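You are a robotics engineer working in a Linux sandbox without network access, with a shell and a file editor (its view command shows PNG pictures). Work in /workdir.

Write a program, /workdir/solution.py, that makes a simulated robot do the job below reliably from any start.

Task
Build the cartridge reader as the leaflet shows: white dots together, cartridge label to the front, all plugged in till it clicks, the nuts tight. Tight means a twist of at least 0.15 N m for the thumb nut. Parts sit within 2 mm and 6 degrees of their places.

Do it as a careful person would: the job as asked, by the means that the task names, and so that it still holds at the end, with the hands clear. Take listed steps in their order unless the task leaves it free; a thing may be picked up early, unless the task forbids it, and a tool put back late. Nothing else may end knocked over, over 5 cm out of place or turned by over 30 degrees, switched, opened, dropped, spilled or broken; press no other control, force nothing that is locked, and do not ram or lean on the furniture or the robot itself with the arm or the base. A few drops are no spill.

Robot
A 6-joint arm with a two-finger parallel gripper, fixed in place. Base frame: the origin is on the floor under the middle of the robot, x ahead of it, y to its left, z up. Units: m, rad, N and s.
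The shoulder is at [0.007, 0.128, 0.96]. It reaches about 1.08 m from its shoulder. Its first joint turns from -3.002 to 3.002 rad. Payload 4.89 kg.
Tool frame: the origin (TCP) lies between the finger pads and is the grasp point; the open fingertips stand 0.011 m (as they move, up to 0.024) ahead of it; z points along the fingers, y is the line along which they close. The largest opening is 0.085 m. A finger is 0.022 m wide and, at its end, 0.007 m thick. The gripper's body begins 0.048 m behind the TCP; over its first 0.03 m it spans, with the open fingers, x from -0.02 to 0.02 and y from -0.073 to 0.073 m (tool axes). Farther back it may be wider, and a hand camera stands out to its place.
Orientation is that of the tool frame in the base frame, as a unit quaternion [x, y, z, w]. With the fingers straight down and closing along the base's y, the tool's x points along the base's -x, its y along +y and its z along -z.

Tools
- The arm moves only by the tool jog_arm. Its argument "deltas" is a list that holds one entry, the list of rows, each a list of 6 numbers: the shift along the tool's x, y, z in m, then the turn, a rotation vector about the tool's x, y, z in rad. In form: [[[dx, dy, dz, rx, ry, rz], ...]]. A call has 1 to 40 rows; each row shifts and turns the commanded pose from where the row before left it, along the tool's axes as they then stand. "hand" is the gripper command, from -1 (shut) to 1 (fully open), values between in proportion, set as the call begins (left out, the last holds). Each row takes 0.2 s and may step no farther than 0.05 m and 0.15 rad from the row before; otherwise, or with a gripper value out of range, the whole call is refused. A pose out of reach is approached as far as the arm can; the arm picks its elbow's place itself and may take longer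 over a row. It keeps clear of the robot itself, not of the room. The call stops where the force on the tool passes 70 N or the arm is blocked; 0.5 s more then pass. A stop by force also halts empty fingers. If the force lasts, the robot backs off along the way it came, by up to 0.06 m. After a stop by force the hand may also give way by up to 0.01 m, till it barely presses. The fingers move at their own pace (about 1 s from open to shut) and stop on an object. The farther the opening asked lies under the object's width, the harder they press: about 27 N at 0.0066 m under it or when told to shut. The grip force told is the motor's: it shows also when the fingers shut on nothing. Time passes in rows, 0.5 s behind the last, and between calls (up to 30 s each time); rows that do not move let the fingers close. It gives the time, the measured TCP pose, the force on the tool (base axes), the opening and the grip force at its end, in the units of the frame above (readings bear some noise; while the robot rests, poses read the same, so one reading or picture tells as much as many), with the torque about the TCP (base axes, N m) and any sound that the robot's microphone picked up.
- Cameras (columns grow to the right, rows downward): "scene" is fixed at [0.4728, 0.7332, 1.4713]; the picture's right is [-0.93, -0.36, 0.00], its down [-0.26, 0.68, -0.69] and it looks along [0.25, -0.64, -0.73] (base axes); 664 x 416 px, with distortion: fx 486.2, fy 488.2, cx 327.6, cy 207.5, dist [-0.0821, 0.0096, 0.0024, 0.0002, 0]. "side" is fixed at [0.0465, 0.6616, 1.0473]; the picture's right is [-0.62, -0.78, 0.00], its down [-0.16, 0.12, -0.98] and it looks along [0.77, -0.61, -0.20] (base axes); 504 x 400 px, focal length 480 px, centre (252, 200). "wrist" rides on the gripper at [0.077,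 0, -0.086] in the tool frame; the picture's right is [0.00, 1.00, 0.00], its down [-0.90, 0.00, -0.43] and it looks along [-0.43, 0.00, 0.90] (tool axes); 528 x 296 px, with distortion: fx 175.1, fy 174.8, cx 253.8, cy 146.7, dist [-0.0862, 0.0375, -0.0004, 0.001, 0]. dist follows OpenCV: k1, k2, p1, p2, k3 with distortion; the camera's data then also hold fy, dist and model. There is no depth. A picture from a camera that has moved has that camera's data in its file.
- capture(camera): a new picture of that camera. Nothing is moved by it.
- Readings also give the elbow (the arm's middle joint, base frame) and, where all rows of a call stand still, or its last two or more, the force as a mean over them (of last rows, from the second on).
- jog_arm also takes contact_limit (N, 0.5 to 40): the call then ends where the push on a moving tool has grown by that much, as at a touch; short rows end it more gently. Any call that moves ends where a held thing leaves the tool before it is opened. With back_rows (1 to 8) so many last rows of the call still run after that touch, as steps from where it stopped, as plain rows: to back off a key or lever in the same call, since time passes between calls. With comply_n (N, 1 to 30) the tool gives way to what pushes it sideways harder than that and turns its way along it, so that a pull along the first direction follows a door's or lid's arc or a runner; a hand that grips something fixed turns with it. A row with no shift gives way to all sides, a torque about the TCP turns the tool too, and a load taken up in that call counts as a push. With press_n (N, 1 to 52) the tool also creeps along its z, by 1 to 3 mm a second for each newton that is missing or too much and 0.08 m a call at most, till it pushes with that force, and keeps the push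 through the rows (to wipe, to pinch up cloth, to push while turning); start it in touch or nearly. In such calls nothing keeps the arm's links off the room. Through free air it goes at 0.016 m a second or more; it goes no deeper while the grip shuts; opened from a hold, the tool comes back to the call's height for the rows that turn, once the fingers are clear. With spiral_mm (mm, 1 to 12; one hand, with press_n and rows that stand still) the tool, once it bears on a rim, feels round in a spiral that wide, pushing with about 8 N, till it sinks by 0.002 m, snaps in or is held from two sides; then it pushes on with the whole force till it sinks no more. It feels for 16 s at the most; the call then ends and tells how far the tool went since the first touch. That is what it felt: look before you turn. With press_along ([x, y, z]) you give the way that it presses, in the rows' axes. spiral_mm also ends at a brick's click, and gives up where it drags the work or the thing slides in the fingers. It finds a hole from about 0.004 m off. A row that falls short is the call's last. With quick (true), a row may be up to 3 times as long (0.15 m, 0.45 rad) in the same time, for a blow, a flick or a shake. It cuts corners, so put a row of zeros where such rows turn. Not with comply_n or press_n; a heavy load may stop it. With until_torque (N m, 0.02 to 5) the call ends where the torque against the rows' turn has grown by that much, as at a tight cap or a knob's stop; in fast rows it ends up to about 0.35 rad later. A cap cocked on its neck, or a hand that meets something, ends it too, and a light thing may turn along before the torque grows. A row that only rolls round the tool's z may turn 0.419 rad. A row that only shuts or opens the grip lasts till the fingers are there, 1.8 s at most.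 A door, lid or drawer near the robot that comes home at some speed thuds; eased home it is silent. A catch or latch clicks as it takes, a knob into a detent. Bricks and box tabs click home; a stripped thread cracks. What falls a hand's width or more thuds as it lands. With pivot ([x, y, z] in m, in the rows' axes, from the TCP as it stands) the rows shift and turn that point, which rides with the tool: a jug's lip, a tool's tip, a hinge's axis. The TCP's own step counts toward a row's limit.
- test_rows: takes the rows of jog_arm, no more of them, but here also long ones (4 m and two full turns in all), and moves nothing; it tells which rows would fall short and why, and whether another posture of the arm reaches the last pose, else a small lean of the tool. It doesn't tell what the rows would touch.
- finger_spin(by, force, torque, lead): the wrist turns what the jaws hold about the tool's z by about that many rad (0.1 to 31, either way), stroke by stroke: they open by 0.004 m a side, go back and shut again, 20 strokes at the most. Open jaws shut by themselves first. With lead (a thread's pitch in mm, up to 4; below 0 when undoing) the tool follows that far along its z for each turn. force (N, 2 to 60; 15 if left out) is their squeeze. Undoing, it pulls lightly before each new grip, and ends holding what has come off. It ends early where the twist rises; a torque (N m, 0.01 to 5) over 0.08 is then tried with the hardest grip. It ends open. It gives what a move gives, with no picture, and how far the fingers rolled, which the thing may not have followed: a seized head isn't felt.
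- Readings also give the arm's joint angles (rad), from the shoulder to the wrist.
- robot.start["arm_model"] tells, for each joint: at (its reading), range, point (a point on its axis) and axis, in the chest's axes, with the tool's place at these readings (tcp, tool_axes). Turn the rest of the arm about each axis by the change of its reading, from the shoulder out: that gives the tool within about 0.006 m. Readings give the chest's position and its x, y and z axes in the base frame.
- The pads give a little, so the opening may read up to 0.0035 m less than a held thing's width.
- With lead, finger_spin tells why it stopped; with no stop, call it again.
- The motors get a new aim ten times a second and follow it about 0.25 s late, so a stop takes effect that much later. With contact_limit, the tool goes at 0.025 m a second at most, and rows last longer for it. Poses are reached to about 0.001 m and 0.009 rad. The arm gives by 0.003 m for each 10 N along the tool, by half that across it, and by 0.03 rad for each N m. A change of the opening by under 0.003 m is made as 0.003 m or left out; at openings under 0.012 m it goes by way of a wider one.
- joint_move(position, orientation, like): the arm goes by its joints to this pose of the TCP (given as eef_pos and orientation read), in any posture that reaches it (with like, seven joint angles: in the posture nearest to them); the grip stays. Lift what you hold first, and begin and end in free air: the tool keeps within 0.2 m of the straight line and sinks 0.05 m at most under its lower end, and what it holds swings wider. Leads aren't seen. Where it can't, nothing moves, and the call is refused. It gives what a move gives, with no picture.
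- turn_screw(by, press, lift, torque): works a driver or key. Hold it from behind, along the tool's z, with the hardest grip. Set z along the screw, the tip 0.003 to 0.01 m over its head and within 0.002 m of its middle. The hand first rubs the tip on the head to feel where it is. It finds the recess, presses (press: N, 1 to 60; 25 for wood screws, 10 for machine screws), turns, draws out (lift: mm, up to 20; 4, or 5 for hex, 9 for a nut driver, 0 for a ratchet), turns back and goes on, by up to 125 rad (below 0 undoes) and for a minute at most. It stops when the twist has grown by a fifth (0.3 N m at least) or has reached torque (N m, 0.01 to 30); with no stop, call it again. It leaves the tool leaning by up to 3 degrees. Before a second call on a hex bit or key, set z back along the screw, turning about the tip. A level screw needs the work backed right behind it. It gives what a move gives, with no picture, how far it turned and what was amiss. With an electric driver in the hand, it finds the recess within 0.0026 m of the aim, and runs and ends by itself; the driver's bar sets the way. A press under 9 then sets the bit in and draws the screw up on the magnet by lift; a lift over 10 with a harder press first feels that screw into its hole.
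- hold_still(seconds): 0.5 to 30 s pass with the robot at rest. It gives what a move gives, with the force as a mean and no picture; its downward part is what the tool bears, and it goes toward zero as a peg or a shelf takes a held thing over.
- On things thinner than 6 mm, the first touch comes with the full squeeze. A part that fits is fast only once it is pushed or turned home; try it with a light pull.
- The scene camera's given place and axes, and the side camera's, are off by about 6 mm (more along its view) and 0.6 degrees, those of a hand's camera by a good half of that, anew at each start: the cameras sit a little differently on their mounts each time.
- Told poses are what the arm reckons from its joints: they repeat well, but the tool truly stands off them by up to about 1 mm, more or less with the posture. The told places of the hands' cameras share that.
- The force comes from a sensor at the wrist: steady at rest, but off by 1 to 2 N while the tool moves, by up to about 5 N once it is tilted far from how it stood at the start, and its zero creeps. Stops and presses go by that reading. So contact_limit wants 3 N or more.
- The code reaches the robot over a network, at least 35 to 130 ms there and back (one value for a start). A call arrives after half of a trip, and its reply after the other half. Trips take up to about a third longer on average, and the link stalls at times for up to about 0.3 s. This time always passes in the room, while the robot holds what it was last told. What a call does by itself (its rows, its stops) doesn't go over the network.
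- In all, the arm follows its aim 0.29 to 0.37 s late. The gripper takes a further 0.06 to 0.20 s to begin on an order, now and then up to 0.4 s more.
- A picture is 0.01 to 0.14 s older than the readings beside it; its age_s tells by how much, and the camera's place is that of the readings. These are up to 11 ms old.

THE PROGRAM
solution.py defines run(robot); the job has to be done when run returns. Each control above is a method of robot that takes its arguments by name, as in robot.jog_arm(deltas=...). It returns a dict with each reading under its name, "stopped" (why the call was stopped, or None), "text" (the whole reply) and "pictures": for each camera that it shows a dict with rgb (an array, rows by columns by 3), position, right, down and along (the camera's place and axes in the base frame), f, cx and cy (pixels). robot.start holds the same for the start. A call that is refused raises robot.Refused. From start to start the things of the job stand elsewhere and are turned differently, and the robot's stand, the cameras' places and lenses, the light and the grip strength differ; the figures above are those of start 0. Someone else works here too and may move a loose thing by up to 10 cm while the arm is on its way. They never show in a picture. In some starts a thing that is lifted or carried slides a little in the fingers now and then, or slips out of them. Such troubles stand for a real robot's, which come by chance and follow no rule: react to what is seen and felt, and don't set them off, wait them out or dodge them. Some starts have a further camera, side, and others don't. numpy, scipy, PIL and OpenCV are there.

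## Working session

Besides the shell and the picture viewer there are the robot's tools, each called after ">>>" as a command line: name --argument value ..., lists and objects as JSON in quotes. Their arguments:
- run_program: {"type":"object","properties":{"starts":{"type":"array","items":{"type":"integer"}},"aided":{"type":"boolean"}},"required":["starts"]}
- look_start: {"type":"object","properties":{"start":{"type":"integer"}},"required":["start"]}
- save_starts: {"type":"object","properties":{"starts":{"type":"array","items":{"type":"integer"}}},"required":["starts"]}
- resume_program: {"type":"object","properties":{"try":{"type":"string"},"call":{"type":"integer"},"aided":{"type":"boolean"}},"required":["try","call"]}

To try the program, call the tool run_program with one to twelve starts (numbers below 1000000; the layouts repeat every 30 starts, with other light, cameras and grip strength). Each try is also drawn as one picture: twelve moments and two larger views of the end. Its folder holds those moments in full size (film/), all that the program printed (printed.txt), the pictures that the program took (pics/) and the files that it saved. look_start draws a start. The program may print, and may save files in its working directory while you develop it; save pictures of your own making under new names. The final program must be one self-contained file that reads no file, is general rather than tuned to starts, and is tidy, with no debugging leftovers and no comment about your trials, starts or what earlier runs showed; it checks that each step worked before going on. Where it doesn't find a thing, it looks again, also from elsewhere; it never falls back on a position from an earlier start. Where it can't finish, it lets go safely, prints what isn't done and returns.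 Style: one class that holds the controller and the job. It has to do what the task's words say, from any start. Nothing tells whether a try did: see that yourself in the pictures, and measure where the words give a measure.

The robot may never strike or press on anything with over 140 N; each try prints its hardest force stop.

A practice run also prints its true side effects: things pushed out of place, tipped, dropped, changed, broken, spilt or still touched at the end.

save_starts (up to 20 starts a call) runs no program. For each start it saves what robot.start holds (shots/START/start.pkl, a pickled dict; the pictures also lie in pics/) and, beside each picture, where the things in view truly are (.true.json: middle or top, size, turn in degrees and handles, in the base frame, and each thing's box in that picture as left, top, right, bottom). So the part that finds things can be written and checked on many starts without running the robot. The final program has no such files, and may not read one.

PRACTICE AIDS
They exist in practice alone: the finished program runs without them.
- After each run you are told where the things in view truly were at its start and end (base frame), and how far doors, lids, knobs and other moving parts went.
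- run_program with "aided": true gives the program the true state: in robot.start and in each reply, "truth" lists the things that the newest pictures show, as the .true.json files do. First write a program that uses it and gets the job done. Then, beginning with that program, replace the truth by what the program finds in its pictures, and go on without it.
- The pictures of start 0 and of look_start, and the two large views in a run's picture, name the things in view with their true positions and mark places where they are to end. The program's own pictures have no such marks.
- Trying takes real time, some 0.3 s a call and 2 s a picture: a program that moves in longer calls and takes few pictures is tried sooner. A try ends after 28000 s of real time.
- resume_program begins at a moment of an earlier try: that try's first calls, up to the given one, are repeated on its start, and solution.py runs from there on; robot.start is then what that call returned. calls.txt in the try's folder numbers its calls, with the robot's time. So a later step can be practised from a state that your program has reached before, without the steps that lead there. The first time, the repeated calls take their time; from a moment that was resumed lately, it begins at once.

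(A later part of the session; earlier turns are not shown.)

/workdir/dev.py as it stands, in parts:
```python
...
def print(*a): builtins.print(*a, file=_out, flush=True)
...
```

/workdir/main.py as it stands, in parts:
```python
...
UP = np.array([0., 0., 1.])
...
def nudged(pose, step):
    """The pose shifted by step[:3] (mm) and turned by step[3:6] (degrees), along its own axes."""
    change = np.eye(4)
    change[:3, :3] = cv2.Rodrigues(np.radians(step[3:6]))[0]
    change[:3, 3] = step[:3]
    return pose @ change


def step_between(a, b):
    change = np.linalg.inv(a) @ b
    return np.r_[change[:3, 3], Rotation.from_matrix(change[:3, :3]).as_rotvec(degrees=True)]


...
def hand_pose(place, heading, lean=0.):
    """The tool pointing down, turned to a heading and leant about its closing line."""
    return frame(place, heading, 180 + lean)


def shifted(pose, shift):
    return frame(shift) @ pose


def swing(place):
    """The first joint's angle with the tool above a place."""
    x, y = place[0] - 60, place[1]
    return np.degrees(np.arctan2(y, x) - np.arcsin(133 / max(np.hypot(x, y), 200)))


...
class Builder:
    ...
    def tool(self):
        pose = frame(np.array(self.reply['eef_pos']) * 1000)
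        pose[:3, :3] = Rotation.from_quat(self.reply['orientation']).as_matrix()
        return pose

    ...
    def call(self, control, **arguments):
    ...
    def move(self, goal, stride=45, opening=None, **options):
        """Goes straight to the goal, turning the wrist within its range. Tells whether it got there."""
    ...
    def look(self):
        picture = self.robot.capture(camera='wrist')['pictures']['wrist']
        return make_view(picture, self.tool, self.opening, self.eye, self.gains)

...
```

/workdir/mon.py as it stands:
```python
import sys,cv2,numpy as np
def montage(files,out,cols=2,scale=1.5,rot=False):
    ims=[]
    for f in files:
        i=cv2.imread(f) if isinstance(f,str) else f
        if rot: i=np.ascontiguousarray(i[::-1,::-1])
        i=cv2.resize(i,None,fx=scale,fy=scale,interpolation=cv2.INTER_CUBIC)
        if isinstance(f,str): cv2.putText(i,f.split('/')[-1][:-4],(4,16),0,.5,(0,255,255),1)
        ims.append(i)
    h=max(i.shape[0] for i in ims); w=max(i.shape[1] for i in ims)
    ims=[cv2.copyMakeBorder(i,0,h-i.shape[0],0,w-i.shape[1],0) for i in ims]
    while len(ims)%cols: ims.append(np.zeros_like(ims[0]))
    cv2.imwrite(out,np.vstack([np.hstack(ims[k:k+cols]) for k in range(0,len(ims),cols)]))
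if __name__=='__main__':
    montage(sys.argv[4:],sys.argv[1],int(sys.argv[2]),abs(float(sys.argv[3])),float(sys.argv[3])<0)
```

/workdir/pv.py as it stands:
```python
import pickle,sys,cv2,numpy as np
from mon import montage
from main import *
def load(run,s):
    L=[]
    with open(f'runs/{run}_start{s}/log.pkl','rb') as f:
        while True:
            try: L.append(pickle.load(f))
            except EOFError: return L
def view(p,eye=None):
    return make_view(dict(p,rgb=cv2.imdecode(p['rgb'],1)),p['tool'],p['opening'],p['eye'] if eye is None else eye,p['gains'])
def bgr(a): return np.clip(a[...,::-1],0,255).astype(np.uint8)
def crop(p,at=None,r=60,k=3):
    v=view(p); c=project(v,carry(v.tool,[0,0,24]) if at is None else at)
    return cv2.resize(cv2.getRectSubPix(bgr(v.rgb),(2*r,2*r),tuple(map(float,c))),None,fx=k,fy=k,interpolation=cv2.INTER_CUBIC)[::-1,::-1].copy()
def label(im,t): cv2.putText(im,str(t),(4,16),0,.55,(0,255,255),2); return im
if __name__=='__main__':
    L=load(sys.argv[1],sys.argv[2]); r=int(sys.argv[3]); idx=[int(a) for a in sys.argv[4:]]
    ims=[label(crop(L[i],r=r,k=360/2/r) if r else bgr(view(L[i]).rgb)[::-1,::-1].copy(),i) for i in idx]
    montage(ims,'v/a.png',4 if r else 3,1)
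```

```bash
cd /workdir && sed -n 340,661p job.py
```

```text
            found = [(tube_contrast(views, pose), pose) for turn in (0, 180) for pose in (pose @ frame(yaw=turn) for pose in found)]
            return [pose for contrast, pose in sorted(found, key=lambda pair: -pair[0]) if contrast > 8]
        if kind == 'spacer':
            return [pose for pose in found if self.relief(pose[:3, 3], 100) < self.mat[2, 3] + 1]
        return found

    def strays(self, kind):
        """Where the latest views show loose parts of a kind on top of the work."""
        top = self.relief(self.base[:3, 3], 100)
        return [pose for score, pose in search(self.views, kind, np.r_[self.base[:2, 3], top], (75, 95), False)
                if score > KINDS[kind].score and self.relief(pose[:3, 3], 100) == top
                and all(apart(pose, self.base @ frame(place)) > 9 for name, place in self.done if name == kind)]

    def locate(self, kind):
        """Hovers above a loose part of that kind, with four views of it at hand, and tells its rough pose."""
        last_survey = self.surveys + 3
        while True:
            if self.lost is not None:
                place, self.lost, strayed = self.lost, None, kind not in ('board', 'cover')
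            else:
                places = [pose[:3, 3] for pose in self.sightings(self.overview, kind, carry(self.base, [-10, 0, 0]), (220, 460))
                          if all(apart(pose, other) > 8 for name, other in self.struck_off if name == kind)]
                if not places:
                    if self.surveys == last_survey:
                        raise Unfinished(f"the {kind} wasn't found")
                    self.survey()
                    continue
                place, strayed = places[0], False
                self.struck_off += [(kind, frame(place))] * (self.mat is not None)
            for _ in range(3):
                self.look_around(place)
                found = strayed and self.strays(kind) or self.sightings(self.views, kind, place, (120, 120))
                if not found:
                    break
                pose = min(found, key=lambda pose: apart(pose, frame(place)))
                if apart(pose, frame(place)) < 20:
                    self.struck_off += [(kind, pose)] * (self.mat is not None)
                    return pose
                place = pose[:3, 3]
            self.struck_off.append((kind, frame(place)))

    def measure(self, kind, pose):
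        """The exact pose of a part that has just been located, or None."""
        if kind == 'board':
            return self.read_board(self.views, pose)
        solids, turn = MODELS[kind], 0 if kind in ROUND else 6
        pose = frame([*pose[:2, 3], self.relief(pose[:3, 3], 100)], yaw_of(pose))
        patches = patches_of(self.views, solids, pose)
        starts = [pose]
        if kind == 'spacer':
            starts += [pose @ frame(UP * 9, yaw, 25) @ frame(UP * -9) for yaw in range(0, 360, 90)]
            starts += [pose @ frame(UP * 6.5, yaw, 90) @ frame(UP * -5) for yaw in range(0, 180, 45)]
        elif pose[2, 3] > self.mat[2, 3] + 1:
            starts += [pose @ frame(UP * rise) for rise in (4, 8, 12)]
        free = min((fit(patches, solids, start, (3, 3, 3, 15, 15, turn)) for start in starts), key=lambda result: result.misfit)
        self.note('free', kind, free.pose)
        if tilt_of(free.pose) > 7:
            return free.pose
        top = UP * solids[-1][1]
        flat = frame(carry(free.pose, top) - top, yaw_of(free.pose))
        return fit(patches, solids, flat, (3, 3, 1, 0, 0, turn), (.5, 0, 0, 0)).pose

    def inspect(self, kind, place):
        """Looks at the work and follows the base. Tells the part's pose if it is at its place or just over it."""
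        seat = self.base @ frame(place)
        self.look_around(self.base[:3, 3], 112)
        found = max((pair for rise in (0, 5) for pair in search(self.views, kind, seat[:3, 3] + UP * rise, (8, 8), False)),
                    key=lambda pair: pair[0], default=(0, seat))
        there = found[0] > KINDS[kind].score * .8
        self.note('score', kind, round(found[0], 2))
        self.track_base(self.done + [(kind, place)] * there)
        if not there:
            return None
        seat, solids = self.base @ frame(place), MODELS[kind]
        if kind == 'spacer':
            solids = [solids[0], (disc(4), 9.8, 45)]
        start = frame(found[1][:3, 3], yaw_of(seat if kind in ROUND or kind == 'cover' else found[1]))
        pose = fit(patches_of(self.views, solids, start), solids, start, (3, 3, 3, 0, 0, 0 if kind in ROUND else 5)).pose
        off = step_between(seat, pose)
        self.note('sits', kind, pose, off[[0, 1, 2, 5]].round(1))
        return pose if np.hypot(*off[:2]) < 2 and abs(off[5]) < 6 else None

    def note(self, *what):
        pass

    # Handling

    def choose_grip(self, kind, part):
        """The grip for which the fingers have most room: the part's pose, the tool's, and whether it is a square one."""
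        width = KINDS[kind].width
        points, bare = room_map(self.views, frame(part[:3, 3]), 50, 'ground')
        own = np.abs(carry(np.linalg.inv(part), points)[..., :2]) < np.abs(corners(MODELS[kind][0])[:, :2]).max(0) + 5
        clutter = points[(cv2.morphologyEx(bare, cv2.MORPH_CLOSE, np.ones((3, 3), np.uint8)) == 0) & ~own.all(-1)]
        options = []
        for pose, square in grips(kind, part, yaw_of(self.mat)):
            for offset in (0, 4, -4, 8, -8):
                tool = within_reach(square @ frame((offset, 0, 0)), tip_ahead(width))
                sweep = finger_sweep(tool, width, width + 10)
                rise = max(0, (self.relief(sweep) + 1.2 - sweep[:, 2]).max())
                low = sweep[sweep[:, 2] < sweep[:, 2].min() + 10]
                gap = np.linalg.norm(low[:, None, :2] - clutter[:, :2], axis=-1).min(initial=6)
                bumped = sum(apart(tool, bump) < 3 and abs(wrap(2 * (yaw_of(tool) - yaw_of(bump)))) < 50 for bump in self.bumps)
                cost = rise + (offset != 0) * 2 + abs(offset) / 10 - gap / 2 + bumped * 4 + abs(twist(tool)) / 100
                options.append((cost, pose, shifted(tool, UP * rise), offset == 0 and rise < 1.5))
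        return min(options, key=lambda option: option[0])[1:]

    def still_there(self, kind, part):
        view = self.look()
        if kind == 'board':
            return len(board_marks(view, part, 3)) >= 2
        found = search([view], kind, carry(part, UP * 5) - UP * 5, (5, 5), False)
        self.note('still', kind, round(found[0][0], 2) if found else 0)
        return bool(found) and found[0][0] > KINDS[kind].score / 2

    def grasp(self, kind, part):
        """Closes the fingers on a part that has just been measured. Tells whether the grip is a square one."""
        width = KINDS[kind].width
        part, goal, square = self.choose_grip(kind, part)
        clear = max(self.base[2, 3] + 94 - goal[2, 3], 30)
        self.travel(nudged(goal, [0, 0, -clear, 0, 0, 0]), width + 10)
        self.lost = part[:3, 3]
        if not self.still_there(kind, part) and not any(apart(goal, bump) < 3 for bump in self.bumps):
            self.bumps.append(goal)
            raise Setback("it isn't where it was")
        if self.feel(goal) > 3:
            self.bumps.append(goal)
            self.move(nudged(self.aim, [0, 0, -20, 0, 0, 0]))
            raise Setback('the fingers met something')
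        reached = step_between(np.linalg.inv(goal) @ part, np.linalg.inv(self.tool) @ part)
        self.set_opening(0)
        self.note('gripped', kind, part, square, round(self.opening, 1), step_between(part @ grip_on(kind, 90), goal).round(0))
        self.held = SimpleNamespace(kind=kind, home=self.aim, pose=nudged(np.linalg.inv(goal) @ part, [0, *reached[1:3], 0, 0, 0]))
        if abs(self.opening - width) > 3:
            self.bumps.append(goal)
            raise Setback('the grip missed it')
        self.lost = None
        self.held.first = self.see_hold()
        return square

    def see_hold(self):
        """The held part's pose in the tool's frame, as the hand camera sees it."""
        kind, view = self.held.kind, self.look()
        pose = view.tool @ self.held.pose
        if kind == 'board':
            for reach in (12, 3, 2):
                marks = board_marks(view, pose, reach)
                if len(marks) >= 2:
                    pose = adjust(marks, pose, np.array([.5, 3, 2, 5, 1, 1]))[0]
        else:
            solids = MODELS[kind]
            pose = fit(patches_of([view], solids, pose), solids, pose, (0, 2, 0, 0, 0, 0)).pose
        self.note('hold', kind, pose)
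        return np.linalg.inv(view.tool) @ pose

    def free_spot(self, near, front_only):
        """A place on the mat with room around it."""
        points, bare = room_map(self.views, frame([*near[:2], self.mat[2, 3]]), 180, 'mat')
        bare[np.abs(self.relief(points) - self.mat[2, 3]) > 1] = 0
        room = cv2.distanceTransform(np.pad(bare, 1), cv2.DIST_L2, 5)[1:-1, 1:-1] * 2
        worth = np.minimum(room, 36) - np.linalg.norm(points - near, axis=-1) / 25
        if front_only:
            worth -= np.maximum(carry(np.linalg.inv(self.mat), points)[..., 0] + 125, 0) / 2
        return points[np.unravel_index(worth.argmax(), worth.shape)]

    def put_down(self, goal):
        self.travel(shifted(goal, UP * 12))
        self.feel(shifted(goal, UP * -.5), 4)
        self.note('set down', self.held.kind, goal @ self.held.pose)
        self.lost = (goal @ self.held.pose)[:3, 3]
        self.let_go()

    def relocate(self):
        """Stands the held part on a free, flat place on the mat."""
        kind, held = self.held.kind, self.held.pose
        lean = np.degrees(np.arctan2(held[0, 2], -held[2, 2]))
        steep = kind in ROUND and lean > 40
        spot = self.free_spot(self.tool[:3, 3], steep)
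        if kind in ROUND:
            heading = swing(spot) + (150 if swing(spot) > 0 else -150) * steep
            goal = hand_pose(spot, heading, np.clip(lean, -15, 55 if steep else 15))
        else:
            goal = frame(spot, yaw_of(self.aim @ held)) @ np.linalg.inv(held)
        outline = carry(goal @ held, np.concatenate([corners(solid) for solid in MODELS[kind]] + [np.zeros((1, 3))]))
        lowest = np.r_[outline, finger_sweep(goal, self.opening, self.opening)][:, 2].min()
        self.put_down(shifted(goal, spot - [*(goal @ held)[:2, 3], lowest]))

    def fetch(self, kind):
        """Takes a part of that kind so that it sits square in the fingers."""
        for _ in range(6):
            rough = self.locate(kind)
            self.standing.pop(kind, None)
            part = self.measure(kind, rough)
            if part is None:
                self.lost = rough[:3, 3]
                continue
            self.note('found', kind, part)
            if kind != 'cartridge':
                self.standing.update(('cartridge', pose) for pose in self.sightings(self.views, 'cartridge', part[:3, 3], (90, 90))[:1])
            square = self.grasp(kind, part)
            self.move(shifted(self.aim, UP * 15), 8)
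            if kind in ('board', 'cover', 'cartridge') or square and tilt_of(part) < 1 and part[2, 3] < self.mat[2, 3] + 3:
                return
            self.relocate()
        raise Setback("it wouldn't lie flat")

    def bring(self, seat):
        """Holds the part just over its seat's mouth. Tells the tool's pose with the part seated."""
        kind = self.held.kind
        if kind in ROUND:
            seat = frame(seat[:3, 3], yaw_of(self.aim @ self.held.pose) - twist(self.aim))
        goal = seat @ np.linalg.inv(self.held.pose)
        if kind in ('board', 'cover') and apart(self.aim, goal) > 20:
            self.travel(frame(self.base[:3, 3] + UP * (75 + self.held.pose[2, 3])) @ shifted(self.aim, -self.aim[:3, 3]))
        self.travel(shifted(goal, UP * (KINDS[kind].depth + 9)))
        seen = self.see_hold()
        self.note('slide', kind, step_between(self.held.first, seen).round(1), step_between(self.held.pose, seen).round(1))
        if kind == 'board':
            self.held.pose = seen
        goal = seat @ np.linalg.inv(self.held.pose)
        self.settle(shifted(goal, UP * (KINDS[kind].depth + 5)))
        return goal

    def height_over(self, goal):
        return self.tool[2, 3] - goal[2, 3]

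    def slide_on(self, goal):
        """Lowers the held part over its stud or studs. Tells whether it is down, or for a nut, down to the thread."""
        kind = self.held.kind
        self.feel(shifted(goal, UP * -1), 4)
        self.note('touch', kind, self.height_over(goal))
        for _ in range(2):
            if self.height_over(goal) > 7:
                self.press(8, spiral_mm=4 if kind in ROUND else 3)
                self.note('spiral', kind, step_between(goal, self.tool).round(1))
        return self.height_over(goal) < (8.5 if kind == 'nut' else 7)

    def plug_in(self, goal, searching):
        """Pushes the held part into its seat. Tells whether it clicked."""
        kind, self.told = self.held.kind, ''
        self.feel(goal, 4)
        self.note('touch', kind, step_between(goal, self.tool).round(1))
        self.press(KINDS[kind].push, **({'spiral_mm': 3} if searching else {}))
        self.note('pressed', kind, step_between(goal, self.tool).round(1))
        return 'snap' in self.told

    def insert(self, seat):
        """Puts the held part into its seat, or back where it came from."""
        kind = KINDS[self.held.kind]
        for attempt in range(3):
            goal = self.bring(seat)
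            if self.plug_in(goal, attempt > 0) if kind.push else self.slide_on(goal):
                return
            self.move(shifted(self.aim, UP * (kind.depth + 9 - self.height_over(goal))), 5)
        self.put_down(self.held.home)
        raise Setback("it wouldn't go into its place")

    def tighten(self):
        held, self.held = self.held, None
        for _ in range(6):
            self.call('finger_spin', by=31, lead=.8, torque=.22)
            if 'rose to the torque' in self.reply['text']:
                self.held = held
                return
        self.held = held
        raise Setback("it didn't come tight")

    # The job

    def install(self, kind, place):
        """Puts a part of that kind in its place, makes it fast and checks it."""
        resting, self.lost, self.bumps = None, None, []
        for _ in range(8):
            fast = False
            try:
                if resting is None:
                    self.fetch(kind)
                    self.insert(self.base @ frame(place))
                else:
                    self.grasp(kind, resting)
                    if KINDS[kind].push:
                        self.press(KINDS[kind].push)
                    elif kind != 'nut':
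                        self.insert(self.base @ frame(place))
                if kind == 'nut':
                    self.tighten()
                fast = True
            except Setback as setback:
                print(f'Another try at the {kind}: {setback}.')
            self.let_go()
            resting = self.inspect(kind, place)
            if self.accept(kind, place, resting, fast):
                self.done.append((kind, place))
                self.note('done', kind, self.base @ frame(place))
                return
            if self.lost is None:
                self.lost = carry(self.base, place)
        raise Unfinished(f"the {kind} couldn't be put in its place")

    def accept(self, kind, place, resting, fast):
        if resting is None or abs(resting[2, 3] - self.base[2, 3] - place[2]) > 2:
            return False
        return fast or kind in ('spacer', 'board', 'cover')

    def prepare(self):
        self.find_base()
        self.survey()
        self.calibrate()
        self.measure_base()
        self.list_standing()

    def build(self):
        try:
            self.prepare()
            for kind, place in STEPS:
                self.install(kind, place)
        except Unfinished as trouble:
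            print(f'Stopped: {trouble}. Not in place:', ', '.join(kind for kind, _ in STEPS[len(self.done):]))
        self.move(shifted(self.aim, UP * 80))


def run(robot):
    Builder(robot).build()
```

```bash
cd /workdir && ls runs/021_start1 runs/021_start1/pics | head -30; cat runs/021_start1/pics/$(ls runs/021_start1/pics | grep json | sed -n 40p); echo; sed -n 60,110p runs/021_start1/calls.txt | cut -c1-220
```

```text
runs/021_start1:
calls.txt
film
film.png
log.pkl
out.txt
pics
printed.txt
solution.py
state0.pkl
state1.pkl
state10.pkl
state11.pkl
state12.pkl
state13.pkl
state14.pkl
state15.pkl
state16.pkl
state2.pkl
state3.pkl
state4.pkl
state5.pkl
state6.pkl
state7.pkl
state8.pkl
state9.pkl

runs/021_start1/pics:
000_scene.json
000_scene.png
{"position": [0.4832, 0.0056, 0.8509], "right": [-0.0014, 1.0, -0.0044], "down": [0.9026, 0.0032, 0.4303], "along": [0.4303, -0.0033, -0.9026], "f": 175.1, "cx": 253.8, "cy": 146.7, "fy": 174.8, "dist": [-0.0862, 0.0375, -0.0004, 0.001, 0], "model": "radial", "age_s": 0.041}
60 85.1 s jog_arm
61 93.5 s jog_arm
62 95.3 s jog_arm
63 96.8 s jog_arm
64 98.0 s jog_arm
65 101.9 s jog_arm
66 103.0 s jog_arm
67 104.0 s joint_move
68 104.1 s capture
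69 105.9 s jog_arm
70 106.0 s capture
71 107.7 s jog_arm
72 107.8 s capture
73 109.6 s jog_arm
74 109.7 s capture
75 112.6 s jog_arm
76 112.7 s capture
77 114.5 s jog_arm
78 114.5 s capture
79 116.3 s jog_arm
80 116.4 s capture
81 118.2 s jog_arm
82 118.3 s capture
83 120.9 s jog_arm
84 125.0 s jog_arm
85 125.1 s capture
86 129.1 s jog_arm
87 130.4 s jog_arm
88 130.5 s capture
89 131.9 s jog_arm
90 133.5 s jog_arm
91 135.0 s jog_arm
92 136.4 s jog_arm
93 137.9 s jog_arm
94 139.1 s jog_arm
95 140.6 s jog_arm
96 142.0 s jog_arm
97 146.3 s jog_arm
98 147.5 s jog_arm
99 147.6 s capture
100 149.3 s jog_arm
101 149.4 s capture
102 151.2 s jog_arm
103 151.3 s capture
104 153.2 s jog_arm
105 153.3 s capture
106 154.9 s jog_arm
107 155.0 s capture
108 156.8 s jog_arm
109 156.8 s capture
110 158.6 s jog_arm
```

```bash
cd /workdir && export OPENBLAS_NUM_THREADS=1; cat > t14.py <<'E'
from pv import *
np.set_printoptions(suppress=True,linewidth=200,precision=2)
L=load('021',1)
for i,p in enumerate(L[:110]):
    u,_,vt=np.linalg.svd(np.array([p['right'],p['down'],p['along']]).T)
    T=np.eye(4);T[:3,:3]=u@vt;T[:3,3]=np.array(p['position'])*1000
    M=np.linalg.inv(p['tool'])@T
    if i==0: print(p.keys()); M0=np.eye(4); a=np.array([-.4303,0,.9027]); M0[:3,:3]=np.array([[0,1,0],np.cross(a,[0,1,0]),a]).T; M0[:3,3]=[77,0,-86]
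    tool2=T@np.linalg.inv(M0)
    print(i,p['call'],p.get('age_s'),p['held'] and p['held'][0],p['tool'][:3,3],(tool2[:3,3]-p['tool'][:3,3]),step_between(p['tool'],tool2)[3:])
E
python t14.py
```

```text
dict_keys(['position', 'right', 'down', 'along', 'f', 'cx', 'cy', 'fy', 'dist', 'model', 'age_s', 'rgb', 'tool', 'opening', 'eye', 'gains', 'truth', 'call', 'time', 'held', 'base', 'done'])
0 2 0.027 None [ 600.3   89.8 1100.1] [0.47 0.42 0.14] [ 0.08 -0.05  0.04]
1 3 0.044 None [ 600.3   89.8 1100.1] [0.48 0.39 0.16] [ 0.1  -0.06  0.04]
2 5 0.029 None [641.6 317.7 900. ] [0.51 0.68 0.01] [-0.12 -0.    0.03]
3 7 0.026 None [641.8  37.3 900.3] [0.63 0.49 0.01] [-0.01 -0.08 -0.02]
4 9 0.043 None [ 641.7 -242.4  899.6] [0.72 0.59 0.01] [-0.02 -0.08 -0.01]
5 11 0.04 None [ 791.9 -242.   900.1] [ 0.65  0.53 -0.05] [ 0.02 -0.03 -0.01]
6 13 0.037 None [791.7  38.  899.7] [0.91 0.54 0.  ] [-0.08 -0.07 -0.03]
7 15 0.021 None [792.1 317.8 900.2] [ 0.68  0.6  -0.02] [-0.07 -0.06 -0.01]
8 17 0.039 None [795.  254.7 826.7] [ 0.12  0.56 -0.2 ] [-0.08  0.03  0.  ]
9 19 0.025 None [794.9 255.1 826.6] [0.49 0.59 0.01] [ 0.01 -0.01  0.12]
10 21 0.042 None [794.9 255.1 826.6] [ 0.27  1.06 -0.09] [0.06 0.04 0.11]
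11 23 0.028 None [794.9 255.2 826.6] [ 0.29  0.92 -0.25] [-0.05  0.07  0.12]
12 25 0.033 None [795.7 258.1 861. ] [ 0.62  0.47 -0.02] [ 0.01  0.03 -0.02]
13 27 0.032 None [837.2 255.8 904.3] [ 0.46  0.73 -0.01] [ 0.07 -0.01  0.03]
14 29 0.044 None [799.1 240.8 861.5] [ 0.55  0.78 -0.09] [ 0.01 -0.03  0.02]
15 31 0.032 None [797.7 281.2 840.6] [0.33 0.53 0.17] [ 0.01 -0.07  0.09]
16 33 0.024 None [724.7  38.  857.2] [ 0.04  0.84 -0.1 ] [-0.03 -0.03  0.05]
17 35 0.04 None [724.6  38.1 857.1] [0.5  0.83 0.03] [ 0.08 -0.05  0.01]
18 37 0.036 None [724.6  38.1 857. ] [0.49 0.56 0.11] [ 0.04 -0.04 -0.06]
19 39 0.03 None [724.6  38.2 857.1] [ 0.06  0.54 -0.07] [-0.03 -0.02  0.01]
20 41 0.035 None [619.9 230.  827. ] [0.24 0.38 0.03] [0.03 0.   0.01]
21 43 0.032 None [619.9 230.2 827.2] [0.79 0.34 0.18] [-0.07  0.02  0.02]
22 45 0.018 None [619.9 230.2 827.3] [ 0.47  0.62 -0.05] [-0.01 -0.01  0.09]
23 47 0.014 None [619.9 230.3 827.1] [ 0.43  0.6  -0.36] [0.03 0.01 0.04]
24 50 0.026 None [621.1 229.  839.3] [ 0.38  0.44 -0.18] [ 0.04 -0.05  0.07]
25 53 0.035 spacer [621.3 229.2 770.6] [ 0.65  0.62 -0.19] [ 0.04 -0.04  0.01]
26 58 0.018 spacer [787.8 112.2 836.5] [0.6  0.5  0.18] [0.03 0.04 0.04]
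27 68 0.027 None [735.6  37.5 856.2] [ 0.42  0.72 -0.09] [0.04 0.05 0.11]
28 70 0.02 None [736.   36.6 856.2] [ 0.51  0.68 -0.07] [-0.02 -0.02 -0.02]
29 72 0.037 None [736.   36.6 856.3] [ 0.46  0.37 -0.13] [-0.09 -0.   -0.03]
30 74 0.043 None [736.   36.6 856.3] [ 0.15  0.32 -0.14] [-0.05  0.03 -0.02]
31 76 0.041 None [566.5   5.3 826.3] [ 0.12  0.6  -0.25] [-0.05 -0.04 -0.02]
32 78 0.024 None [566.7   5.5 826.3] [ 0.23  0.45 -0.22] [-0.06  0.01  0.01]
33 80 0.031 None [566.7   5.5 826.2] [ 0.35  0.82 -0.14] [0.08 0.02 0.  ]
34 82 0.024 None [566.7   5.5 826.2] [ 0.27  0.79 -0.28] [ 0.02  0.05 -0.03]
35 85 0.022 None [559.4   5.3 838.2] [0.32 0.39 0.02] [-0.11 -0.02 -0.04]
36 88 0.041 spacer [559.6   4.9 764.9] [0.6  0.43 0.  ] [ 0.02 -0.    0.03]
37 99 0.043 None [609.7 -65.4 826. ] [ 0.23  0.52 -0.29] [-0.05  0.1  -0.08]
38 101 0.016 None [609.7 -65.4 826.2] [ 0.31  0.43 -0.19] [-0.1  -0.05  0.06]
39 103 0.022 None [609.7 -65.4 826.2] [ 0.48  0.57 -0.32] [-0.01 -0.02  0.02]
40 105 0.016 None [609.7 -65.5 826.1] [ 0.4   0.96 -0.19] [0.08 0.1  0.08]
41 107 0.022 None [714.3 -39.6 825.2] [ 0.48  1.07 -0.09] [0.05 0.03 0.07]
42 109 0.028 None [714.2 -39.8 825.3] [0.61 1.   0.14] [ 0.06 -0.02 -0.09]
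43 111 0.044 None [714.2 -39.9 825.2] [ 0.47  0.78 -0.05] [-0.1  -0.04 -0.1 ]
44 113 0.018 None [714.3 -40.  825.3] [ 0.16  0.68 -0.2 ] [-0.04  0.07 -0.02]
45 115 0.021 None [714.  106.8 825.3] [ 0.43  0.44 -0.13] [-0.06 -0.02  0.04]
46 117 0.037 None [714.  106.5 825.4] [ 0.91  0.46 -0.04] [-0.08 -0.08  0.03]
47 119 0.044 None [714.  106.5 825.4] [ 0.79  0.78 -0.06] [0.   0.02 0.1 ]
48 121 0.037 None [714.  106.4 825.4] [ 0.67  0.78 -0.34] [-0.01  0.02  0.12]
49 123 0.014 None [570.8 107.7 825.1] [ 0.15  0.73 -0.05] [0.06 0.03 0.08]
50 125 0.03 None [570.8 107.7 825. ] [ 0.36  0.53 -0.07] [-0.01 -0.06  0.  ]
51 127 0.013 None [570.8 107.6 825. ] [ 0.02  0.47 -0.03] [-0.13 -0.06  0.01]
52 129 0.043 None [570.7 107.8 825.7] [0.34 0.52 0.08] [0.05 0.01 0.07]
53 132 0.028 None [572.  107.5 837.8] [ 0.64  0.73 -0.15] [-0.04  0.01  0.05]
54 135 0.014 spacer [572.1 107.8 768.5] [ 1.03  0.67 -0.06] [-0.03  0.01  0.08]
55 146 0.046 None [610.2 139.  825.5] [0.04 0.48 0.06] [-0.04  0.06  0.02]
56 148 0.033 None [610.7 139.  825.5] [ 0.58  0.49 -0.07] [0.01 0.01 0.12]
57 150 0.029 None [610.7 139.1 825.4] [0.86 0.55 0.11] [ 0.03 -0.11  0.1 ]
58 152 0.039 None [610.7 139.2 825.3] [ 0.37  0.64 -0.01] [0.07 0.03 0.09]
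59 155 0.03 None [610.7 138.9 837.9] [ 0.61  0.56 -0.08] [ 0.01 -0.06  0.02]
60 158 0.015 spacer [610.4 139.  769. ] [0.63 0.61 0.34] [ 0.02 -0.07  0.09]
61 163 0.02 spacer [682.9 111.1 833.7] [ 0.45  0.44 -0.24] [-0.   -0.04  0.03]
62 172 0.022 None [735.7  36.6 856.4] [ 0.7   0.8  -0.07] [ 0.08  0.12 -0.01]
63 174 0.028 None [735.7  36.6 856.6] [ 0.67  0.63 -0.11] [ 0.07  0.07 -0.09]
64 176 0.045 None [735.7  36.5 856.5] [ 0.72  0.3  -0.01] [-0.01 -0.01  0.01]
65 178 0.028 None [735.7  36.5 856.3] [ 0.26  0.31 -0.33] [-0.12  0.05  0.02]
66 180 0.017 None [ 567.7 -116.1  826. ] [ 0.14  0.62 -0.26] [0.08 0.   0.06]
67 182 0.043 None [ 567.8 -115.7  825.9] [ 0.38  0.32 -0.02] [ 0.05 -0.02  0.02]
68 184 0.023 None [ 567.7 -115.7  825.8] [ 0.69  0.63 -0.03] [-0.01 -0.07  0.03]
69 186 0.04 None [ 567.8 -115.7  825.7] [ 0.32  0.65 -0.09] [0.09 0.05 0.09]
70 189 0.034 None [ 569.2 -115.1  838.2] [0.73 0.75 0.26] [ 0.03 -0.08  0.04]
71 192 0.019 spacer [ 569.5 -115.4  769.4] [0.61 0.96 0.04] [ 0.02 -0.07 -0.03]
72 203 0.039 None [ 610.1 -141.3  826.2] [-0.04  0.18 -0.02] [-0.07  0.08  0.09]
73 205 0.035 None [ 610.  -141.3  826.3] [ 0.35  0.25 -0.08] [ 0.03 -0.07  0.08]
74 207 0.018 None [ 610.1 -141.2  826.3] [ 0.43  0.46 -0.08] [-0.    0.01  0.11]
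75 209 0.035 None [ 610.1 -141.2  826.4] [ 0.02  0.68 -0.04] [0.1  0.05 0.09]
76 211 0.044 None [694.1 -46.7 826.6] [0.2  0.59 0.05] [ 0.06 -0.05 -0.06]
77 213 0.041 None [694.1 -46.9 826.7] [0.31 0.72 0.11] [-0.01 -0.05 -0.03]
78 215 0.027 None [694.2 -46.9 826.8] [0.32 0.52 0.22] [-0.01  0.01 -0.03]
79 217 0.037 None [694.1 -46.9 826.8] [0.03 0.52 0.04] [ 0.02  0.01 -0.  ]
80 219 0.02 None [684.9  66.9 826.3] [0.17 0.53 0.02] [-0.03  0.09 -0.01]
81 221 0.016 None [684.5  66.7 826.4] [0.71 0.43 0.03] [-0.01 -0.07  0.02]
82 223 0.036 None [684.6  66.8 826.3] [0.82 0.74 0.21] [-0.07  0.02  0.03]
83 225 0.022 None [684.7  66.7 826.4] [0.31 0.73 0.28] [0.04 0.02 0.17]
84 227 0.035 None [666.3 349.3 900.6] [0.6  0.57 0.15] [-0.06 -0.04  0.07]
85 229 0.033 None [665.5  68.7 900.9] [ 0.55  0.8  -0.25] [ 0.01 -0.08  0.05]
86 231 0.04 None [ 665.8 -211.8  900.5] [ 0.68  0.66 -0.09] [ 0.03 -0.04  0.04]
87 233 0.037 None [ 815.5 -210.5  900.5] [ 0.73  0.75 -0.03] [ 0.06 -0.12  0.03]
88 235 0.034 None [815.9  69.3 900.7] [0.46 0.57 0.06] [-0.03 -0.03  0.04]
89 237 0.041 None [816.3 349.4 899.9] [0.64 0.66 0.24] [-0.02 -0.01  0.03]
90 239 0.02 None [610.  -63.2 826.7] [ 0.27  0.82 -0.3 ] [ 0.02  0.03 -0.01]
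91 241 0.039 None [610.  -62.9 826.7] [ 0.34  0.72 -0.4 ] [-0.03  0.02  0.02]
92 243 0.046 None [610.  -62.9 826.7] [ 0.44  0.3  -0.21] [-0.08  0.01 -0.01]
93 245 0.019 None [610.  -63.  826.7] [ 0.2   0.51 -0.32] [0.02 0.01 0.09]
94 248 0.028 None [610.3 -63.7 838.4] [0.37 0.51 0.18] [ 0.04 -0.09  0.1 ]
95 251 0.036 spacer [610.2 -63.9 769.6] [0.57 0.66 0.09] [ 0.05 -0.09  0.02]
96 256 0.033 spacer [788.5 -39.1 835.2] [0.52 0.69 0.27] [0.01 0.01 0.01]
97 266 0.043 None [735.5  36.5 856.5] [ 0.26  0.65 -0.12] [-0.03  0.02 -0.04]
98 268 0.03 None [735.5  36.6 856.3] [ 0.44  0.69 -0.14] [ 0.07 -0.01  0.06]
99 270 0.036 None [735.5  36.7 856.2] [ 0.59  0.82 -0.06] [ 0.03 -0.03  0.01]
100 272 0.043 None [735.5  36.7 856.1] [ 0.54  0.99 -0.26] [0.05 0.02 0.06]
101 274 0.018 None [ 610.6 -141.   825.8] [0.09 0.78 0.05] [ 0.04  0.04 -0.06]
102 276 0.034 None [ 610.4 -140.6  825.9] [0.57 0.44 0.1 ] [-0.02 -0.06  0.05]
103 278 0.031 None [ 610.4 -140.6  825.9] [0.35 0.36 0.2 ] [-0.08 -0.04 -0.05]
104 280 0.014 None [ 610.4 -140.5  825.9] [0.2  0.32 0.11] [-0.09  0.01  0.02]
105 283 0.041 None [ 610.4 -140.9  838.3] [0.83 0.46 0.15] [-0.12 -0.1   0.  ]
106 286 0.04 spacer [ 610.  -140.4  769.8] [0.78 0.52 0.02] [-0.12 -0.08  0.04]
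107 291 0.036 spacer [683.3 -37.5 834.9] [0.47 0.49 0.18] [ 0.05 -0.01  0.03]
108 301 0.02 None [735.   36.7 855.8] [ 0.04  0.66 -0.08] [ 0.04  0.06 -0.01]
109 303 0.036 None [734.9  36.9 856. ] [ 0.51  0.54 -0.25] [-0.04 -0.04  0.13]
```

```bash
cd /workdir && export OPENBLAS_NUM_THREADS=1; cat > t14.py <<'E'
from pv import *
np.set_printoptions(suppress=True,linewidth=200,precision=2)
M0=np.eye(4); a=np.array([-.4303,0,.9027]); M0[:3,:3]=np.array([[0,1,0],np.cross(a,[0,1,0]),a]).T; M0[:3,3]=[77,0,-86]
for s in (0,1,2,3,5,6,7,8,9,14,17,23):
  L=load('021',s); A=[];b=[];R=[]
  for i,p in enumerate(L):
    u,_,vt=np.linalg.svd(np.array([p['right'],p['down'],p['along']]).T)
    T=np.eye(4);T[:3,:3]=u@vt;T[:3,3]=np.array(p['position'])*1000
    tool2=T@np.linalg.inv(M0)
    d=tool2[:3,3]-p['tool'][:3,3]
    A.append(np.c_[np.eye(3),p['tool'][:3,:3]]); b.append(d); R.append(step_between(p['tool'],tool2)[3:])
  A=np.concatenate(A);b=np.concatenate(b); x=np.linalg.lstsq(A,b,rcond=None)[0]; r=(A@x-b).reshape(-1,3)
  print(s,len(L),'base',x[:3],'tool',x[3:],'res',r.std(0),'rot',np.mean(R,0),np.std(R,0))
E
python t14.py; python - <<'E'
import pickle
for s in (0,1,2):
    d=pickle.load(open(f'/workdir/shots/{s}/start.pkl','rb'))
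    print({k:v for k,v in d.items() if k not in('pictures','text')})
    print({k:v for k,v in d['pictures']['wrist'].items() if k!='rgb'})
E
```

```text
0 147 base [-0.74  0.04 -0.15] tool [-0.19  0.06 -0.11] res [0.15 0.16 0.16] rot [-0.01 -0.   -0.04] [0.07 0.06 0.05]
1 250 base [ 0.4   0.61 -0.02] tool [-0.19 -0.02  0.02] res [0.17 0.14 0.16] rot [-0.   -0.01  0.03] [0.06 0.05 0.05]
2 288 base [ 0.6  -0.43 -0.24] tool [-0.18 -0.09 -0.21] res [0.15 0.16 0.16] rot [ 0.01 -0.    0.06] [0.05 0.05 0.05]
3 172 base [ 1.05 -0.33 -0.63] tool [-0.2  -0.07 -0.58] res [0.13 0.14 0.19] rot [-0.01 -0.03  0.05] [0.08 0.09 0.05]
5 227 base [ 0.51 -0.38 -0.12] tool [-0.19 -0.01 -0.07] res [0.16 0.16 0.16] rot [-0.    0.01  0.01] [0.06 0.06 0.05]
6 206 base [ 0.24 -0.64 -0.03] tool [-0.18 -0.05  0.07] res [0.16 0.15 0.23] rot [-0.02  0.01  0.03] [0.1  0.1  0.07]
7 275 base [ 0.59 -0.37 -0.03] tool [-0.19  0.16  0.05] res [0.16 0.14 0.2 ] rot [ 0.    0.02 -0.12] [0.09 0.09 0.05]
8 217 base [-0.86 -0.41 -0.26] tool [-0.17  0.11 -0.16] res [0.15 0.14 0.16] rot [ 0.01 -0.01 -0.09] [0.06 0.06 0.05]
9 183 base [ 0.47 -0.47 -0.18] tool [-0.19  0.07 -0.09] res [0.16 0.17 0.18] rot [-0.03  0.02 -0.06] [0.08 0.07 0.06]
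14 269 base [ 0.75  0.63 -0.56] tool [-0.17 -0.09 -0.43] res [0.17 0.16 0.17] rot [0.   0.01 0.08] [0.07 0.08 0.06]
17 136 base [ 0.73  0.09 -0.06] tool [-0.18  0.05  0.01] res [0.17 0.16 0.18] rot [-0.    0.01 -0.03] [0.06 0.06 0.05]
23 161 base [ 0.25 -0.58  0.27] tool [-0.2  -0.1   0.33] res [0.13 0.16 0.17] rot [-0.    0.01  0.07] [0.06 0.06 0.04]
{'stopped': None, 'time': 0.0, 'eef_pos': [0.4036, 0.2868, 1.0424], 'orientation': [-0.001, 1.0, 0.0, -0.001], 'ft_force': [0.0, 0.0, 0.0], 'wrist_torque': [0.0, 0.0, 0.0], 'width': 0.0853, 'grip_force': 0.0, 'joint angles': [0.391, -0.124, 0.0, 1.946, 1.822, 1.569, 0.389], 'elbow': [0.0088, -0.0138, 1.3821], 'chest position': [0.0001, -0.0001, 0.96], 'chest axes': [[1.0, 0.0004, 0.0], [-0.0004, 1.0, 0.0], [0.0, 0.0, 1.0]], 'arm_model': {'at': [0.3906, -0.12374, 0.0, 1.94604, 1.8216, 1.56975, 0.38991], 'range': [[-2.96706, 2.96706], [-1.65806, 1.95477], [0.0, 0.0], [0.03491, 2.86234], [-1.15192, 4.76475], [-2.96706, 2.96706], [-3.05433, 3.05433]], 'point': [[0.06, 0.0, 0.0], [0.0075, 0.1276, 0.0], [0.0075, 0.1276, 0.0], [0.0088, -0.0135, 0.4217], [0.3599, 0.131, 0.3242], [0.3115, 0.2485, 0.3242], [0.4039, 0.2866, 0.2242]], 'axis': [[0.0, 0.0, 1.0], [-0.3807, 0.9247, 0.0], [0.0, 0.0, 0.0], [-0.3807, 0.9247, 0.0], [0.3807, -0.9247, 0.0], [-0.9247, -0.3807, 0.0007], [-0.001, 0.0007, -1.0]], 'slides': [False, False, False, False, False, False, False], 'tcp': [0.4038, 0.2867, 0.0821], 'tool_axes': [[-1.0, -0.0007, 0.001], [-0.0007, 1.0, 0.0007], [-0.001, 0.0007, -1.0]]}}
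{'position': array([0.326 , 0.2867, 1.1282]), 'right': array([-0.0017,  1.    ,  0.0018]), 'down': array([9.030e-01, 8.000e-04, 4.296e-01]), 'along': array([ 0.4296,  0.0024, -0.903 ]), 'f': 175.1, 'cx': 253.8, 'cy': 146.7, 'fy': 174.8, 'dist': array([-0.0862,  0.0375, -0.0004,  0.001 ,  0.    ]), 'model': 'radial', 'age_s': 0.05}
{'stopped': None, 'time': 0.0, 'eef_pos': [0.5302, 0.1817, 1.0721], 'orientation': [0.0, 1.0, 0.0, 0.0], 'ft_force': [0.0, 0.0, 0.0], 'wrist_torque': [0.0, 0.0, 0.0], 'width': 0.0853, 'grip_force': 0.0, 'joint angles': [0.099, 0.002, 0.0, 1.751, 1.752, 1.571, 0.099], 'elbow': [0.06, 0.0071, 1.3849], 'chest position': [-0.0001, -0.0, 0.96], 'chest axes': [[1.0, 0.0, 0.0], [0.0, 1.0, 0.0], [0.0, 0.0, 1.0]], 'arm_model': {'at': [0.09966, 0.00105, 0.0, 1.75091, 1.75179, 1.57062, 0.09948], 'range': [[-2.96706, 2.96706], [-1.65806, 1.95477], [0.0, 0.0], [0.03491, 2.86234], [-1.15192, 4.76475], [-2.96706, 2.96706], [-3.05433, 3.05433]], 'point': [[0.06, 0.0, 0.0], [0.0463, 0.1373, 0.0], [0.0463, 0.1373, 0.0], [0.0598, 0.007, 0.425], [0.4434, 0.0454, 0.3544], [0.4308, 0.1718, 0.3544], [0.5303, 0.1817, 0.2543]], 'axis': [[0.0, 0.0, 1.0], [-0.0995, 0.995, 0.0], [0.0, 0.0, 0.0], [-0.0995, 0.995, 0.0], [0.0995, -0.995, 0.0], [-0.995, -0.0995, 0.0003], [-0.0003, 0.0002, -1.0]], 'slides': [False, False, False, False, False, False, False], 'tcp': [0.5302, 0.1818, 0.1123], 'tool_axes': [[-1.0, -0.0002, 0.0003], [-0.0002, 1.0, 0.0002], [-0.0003, 0.0002, -1.0]]}}
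{'position': array([0.4537, 0.1824, 1.1582]), 'right': array([1.e-04, 1.e+00, 2.e-04]), 'down': array([ 9.025e-01, -1.000e-04,  4.306e-01]), 'along': array([ 4.306e-01,  2.000e-04, -9.025e-01]), 'f': 175.1, 'cx': 253.8, 'cy': 146.7, 'fy': 174.8, 'dist': array([-0.0862,  0.0375, -0.0004,  0.001 ,  0.    ]), 'model': 'radial', 'age_s': 0.027}
{'stopped': None, 'time': 0.0, 'eef_pos': [0.5411, -0.2482, 1.0078], 'orientation': [0.0, 1.0, 0.0, -0.001], 'ft_force': [0.0, 0.0, 0.0], 'wrist_torque': [0.0, 0.0, 0.0], 'width': 0.0853, 'grip_force': 0.0, 'joint angles': [-0.726, 0.131, 0.0, 1.782, 1.911, 1.571, -0.726], 'elbow': [0.106, -0.0322, 1.381], 'chest position': [0.0, 0.0001, 0.9598], 'chest axes': [[1.0, 0.0004, 0.0], [-0.0004, 1.0, 0.0], [0.0, 0.0, 1.0]], 'arm_model': {'at': [-0.72676, 0.1309, 0.0, 1.78146, 1.91166, 1.57149, -0.72606], 'range': [[-2.96706, 2.96706], [-1.65806, 1.95477], [0.0, 0.0], [0.03491, 2.86234], [-1.15192, 4.76475], [-2.96706, 2.96706], [-3.05433, 3.05433]], 'point': [[0.06, 0.0, 0.0], [0.1517, 0.1031, 0.0], [0.1517, 0.1031, 0.0], [0.1061, -0.0316, 0.4214], [0.3822, -0.277, 0.2901], [0.4665, -0.1821, 0.2901], [0.5412, -0.2485, 0.19]], 'axis': [[0.0, 0.0, 1.0], [0.6644, 0.7474, 0.0], [0.0, 0.0, 0.0], [0.6644, 0.7474, 0.0], [-0.6644, -0.7474, 0.0], [-0.7474, 0.6644, 0.0007], [-0.001, -0.0001, -1.0]], 'slides': [False, False, False, False, False, False, False], 'tcp': [0.541, -0.2486, 0.0479], 'tool_axes': [[-1.0, 0.0007, 0.001], [0.0007, 1.0, -0.0001], [-0.001, -0.0001, -1.0]]}}
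{'position': array([ 0.4652, -0.2485,  1.0938]), 'right': array([ 1.4e-03,  1.0e+00, -3.0e-04]), 'down': array([ 0.9029, -0.0012,  0.4297]), 'along': array([ 4.297e-01, -8.000e-04, -9.029e-01]), 'f': 175.1, 'cx': 253.8, 'cy': 146.7, 'fy': 174.8, 'dist': array([-0.0862,  0.0375, -0.0004,  0.001 ,  0.    ]), 'model': 'radial', 'age_s': 0.02}
```

```bash
cd /workdir
cat main.py > solution.py; cat >> solution.py <<'E'


class X(Builder):
    def err(self, goal):
        d = self.tool[:3, 3] - goal[:3, 3]; a = np.radians(swing(goal[:3, 3]))
        return np.array([d[0]*np.cos(a)+d[1]*np.sin(a), -d[0]*np.sin(a)+d[1]*np.cos(a), d[2]]).round(1)
    def jm(self, goal):
        self.call('joint_move', position=(goal[:3, 3] / 1000).tolist(), like=self.reply['joint angles'], orientation=Rotation.from_matrix(goal[:3, :3]).as_quat().tolist()); self.aim = goal
    def build(self):
        np.set_printoptions(suppress=True, linewidth=200)
        rng = np.random.default_rng(0); f = open('out.txt', 'w')
        for k in range(24):
            goal = hand_pose([735 + rng.uniform(-80, 80), 37 + rng.uniform(-200, 200), 900], rng.uniform(-90, 90))
            out = []
            self.move(goal); out += [self.err(goal)]
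            self.jm(goal); out += [self.err(goal)]
            d = self.tool[:3, 3] - goal[:3, 3]
            low = shifted(goal, UP * -5)
            if k % 3 == 1:
                t = -(goal[:3, :3].T @ d) / 242
                cmd = nudged(nudged(nudged(low, [0, 0, -242, 0, 0, 0]), np.r_[0, 0, 0, np.degrees([-t[1], t[0], 0])]), [0, 0, 242, 0, 0, 0])
            elif k % 3 == 2: cmd = shifted(low, -d * [1, 1, 0])
            else: cmd = low
            self.move(cmd); out += [self.err(low)]
            self.move(shifted(cmd, UP * -5), 5, contact_limit=4); out += [self.err(shifted(low, UP * -5))]
            print(k % 3, *out, step_between(low, self.tool)[3:].round(2), self.reply['joint angles'], file=f)
        f.close()
def run(robot): X(robot).build()
E
```

```text
(no output)
```

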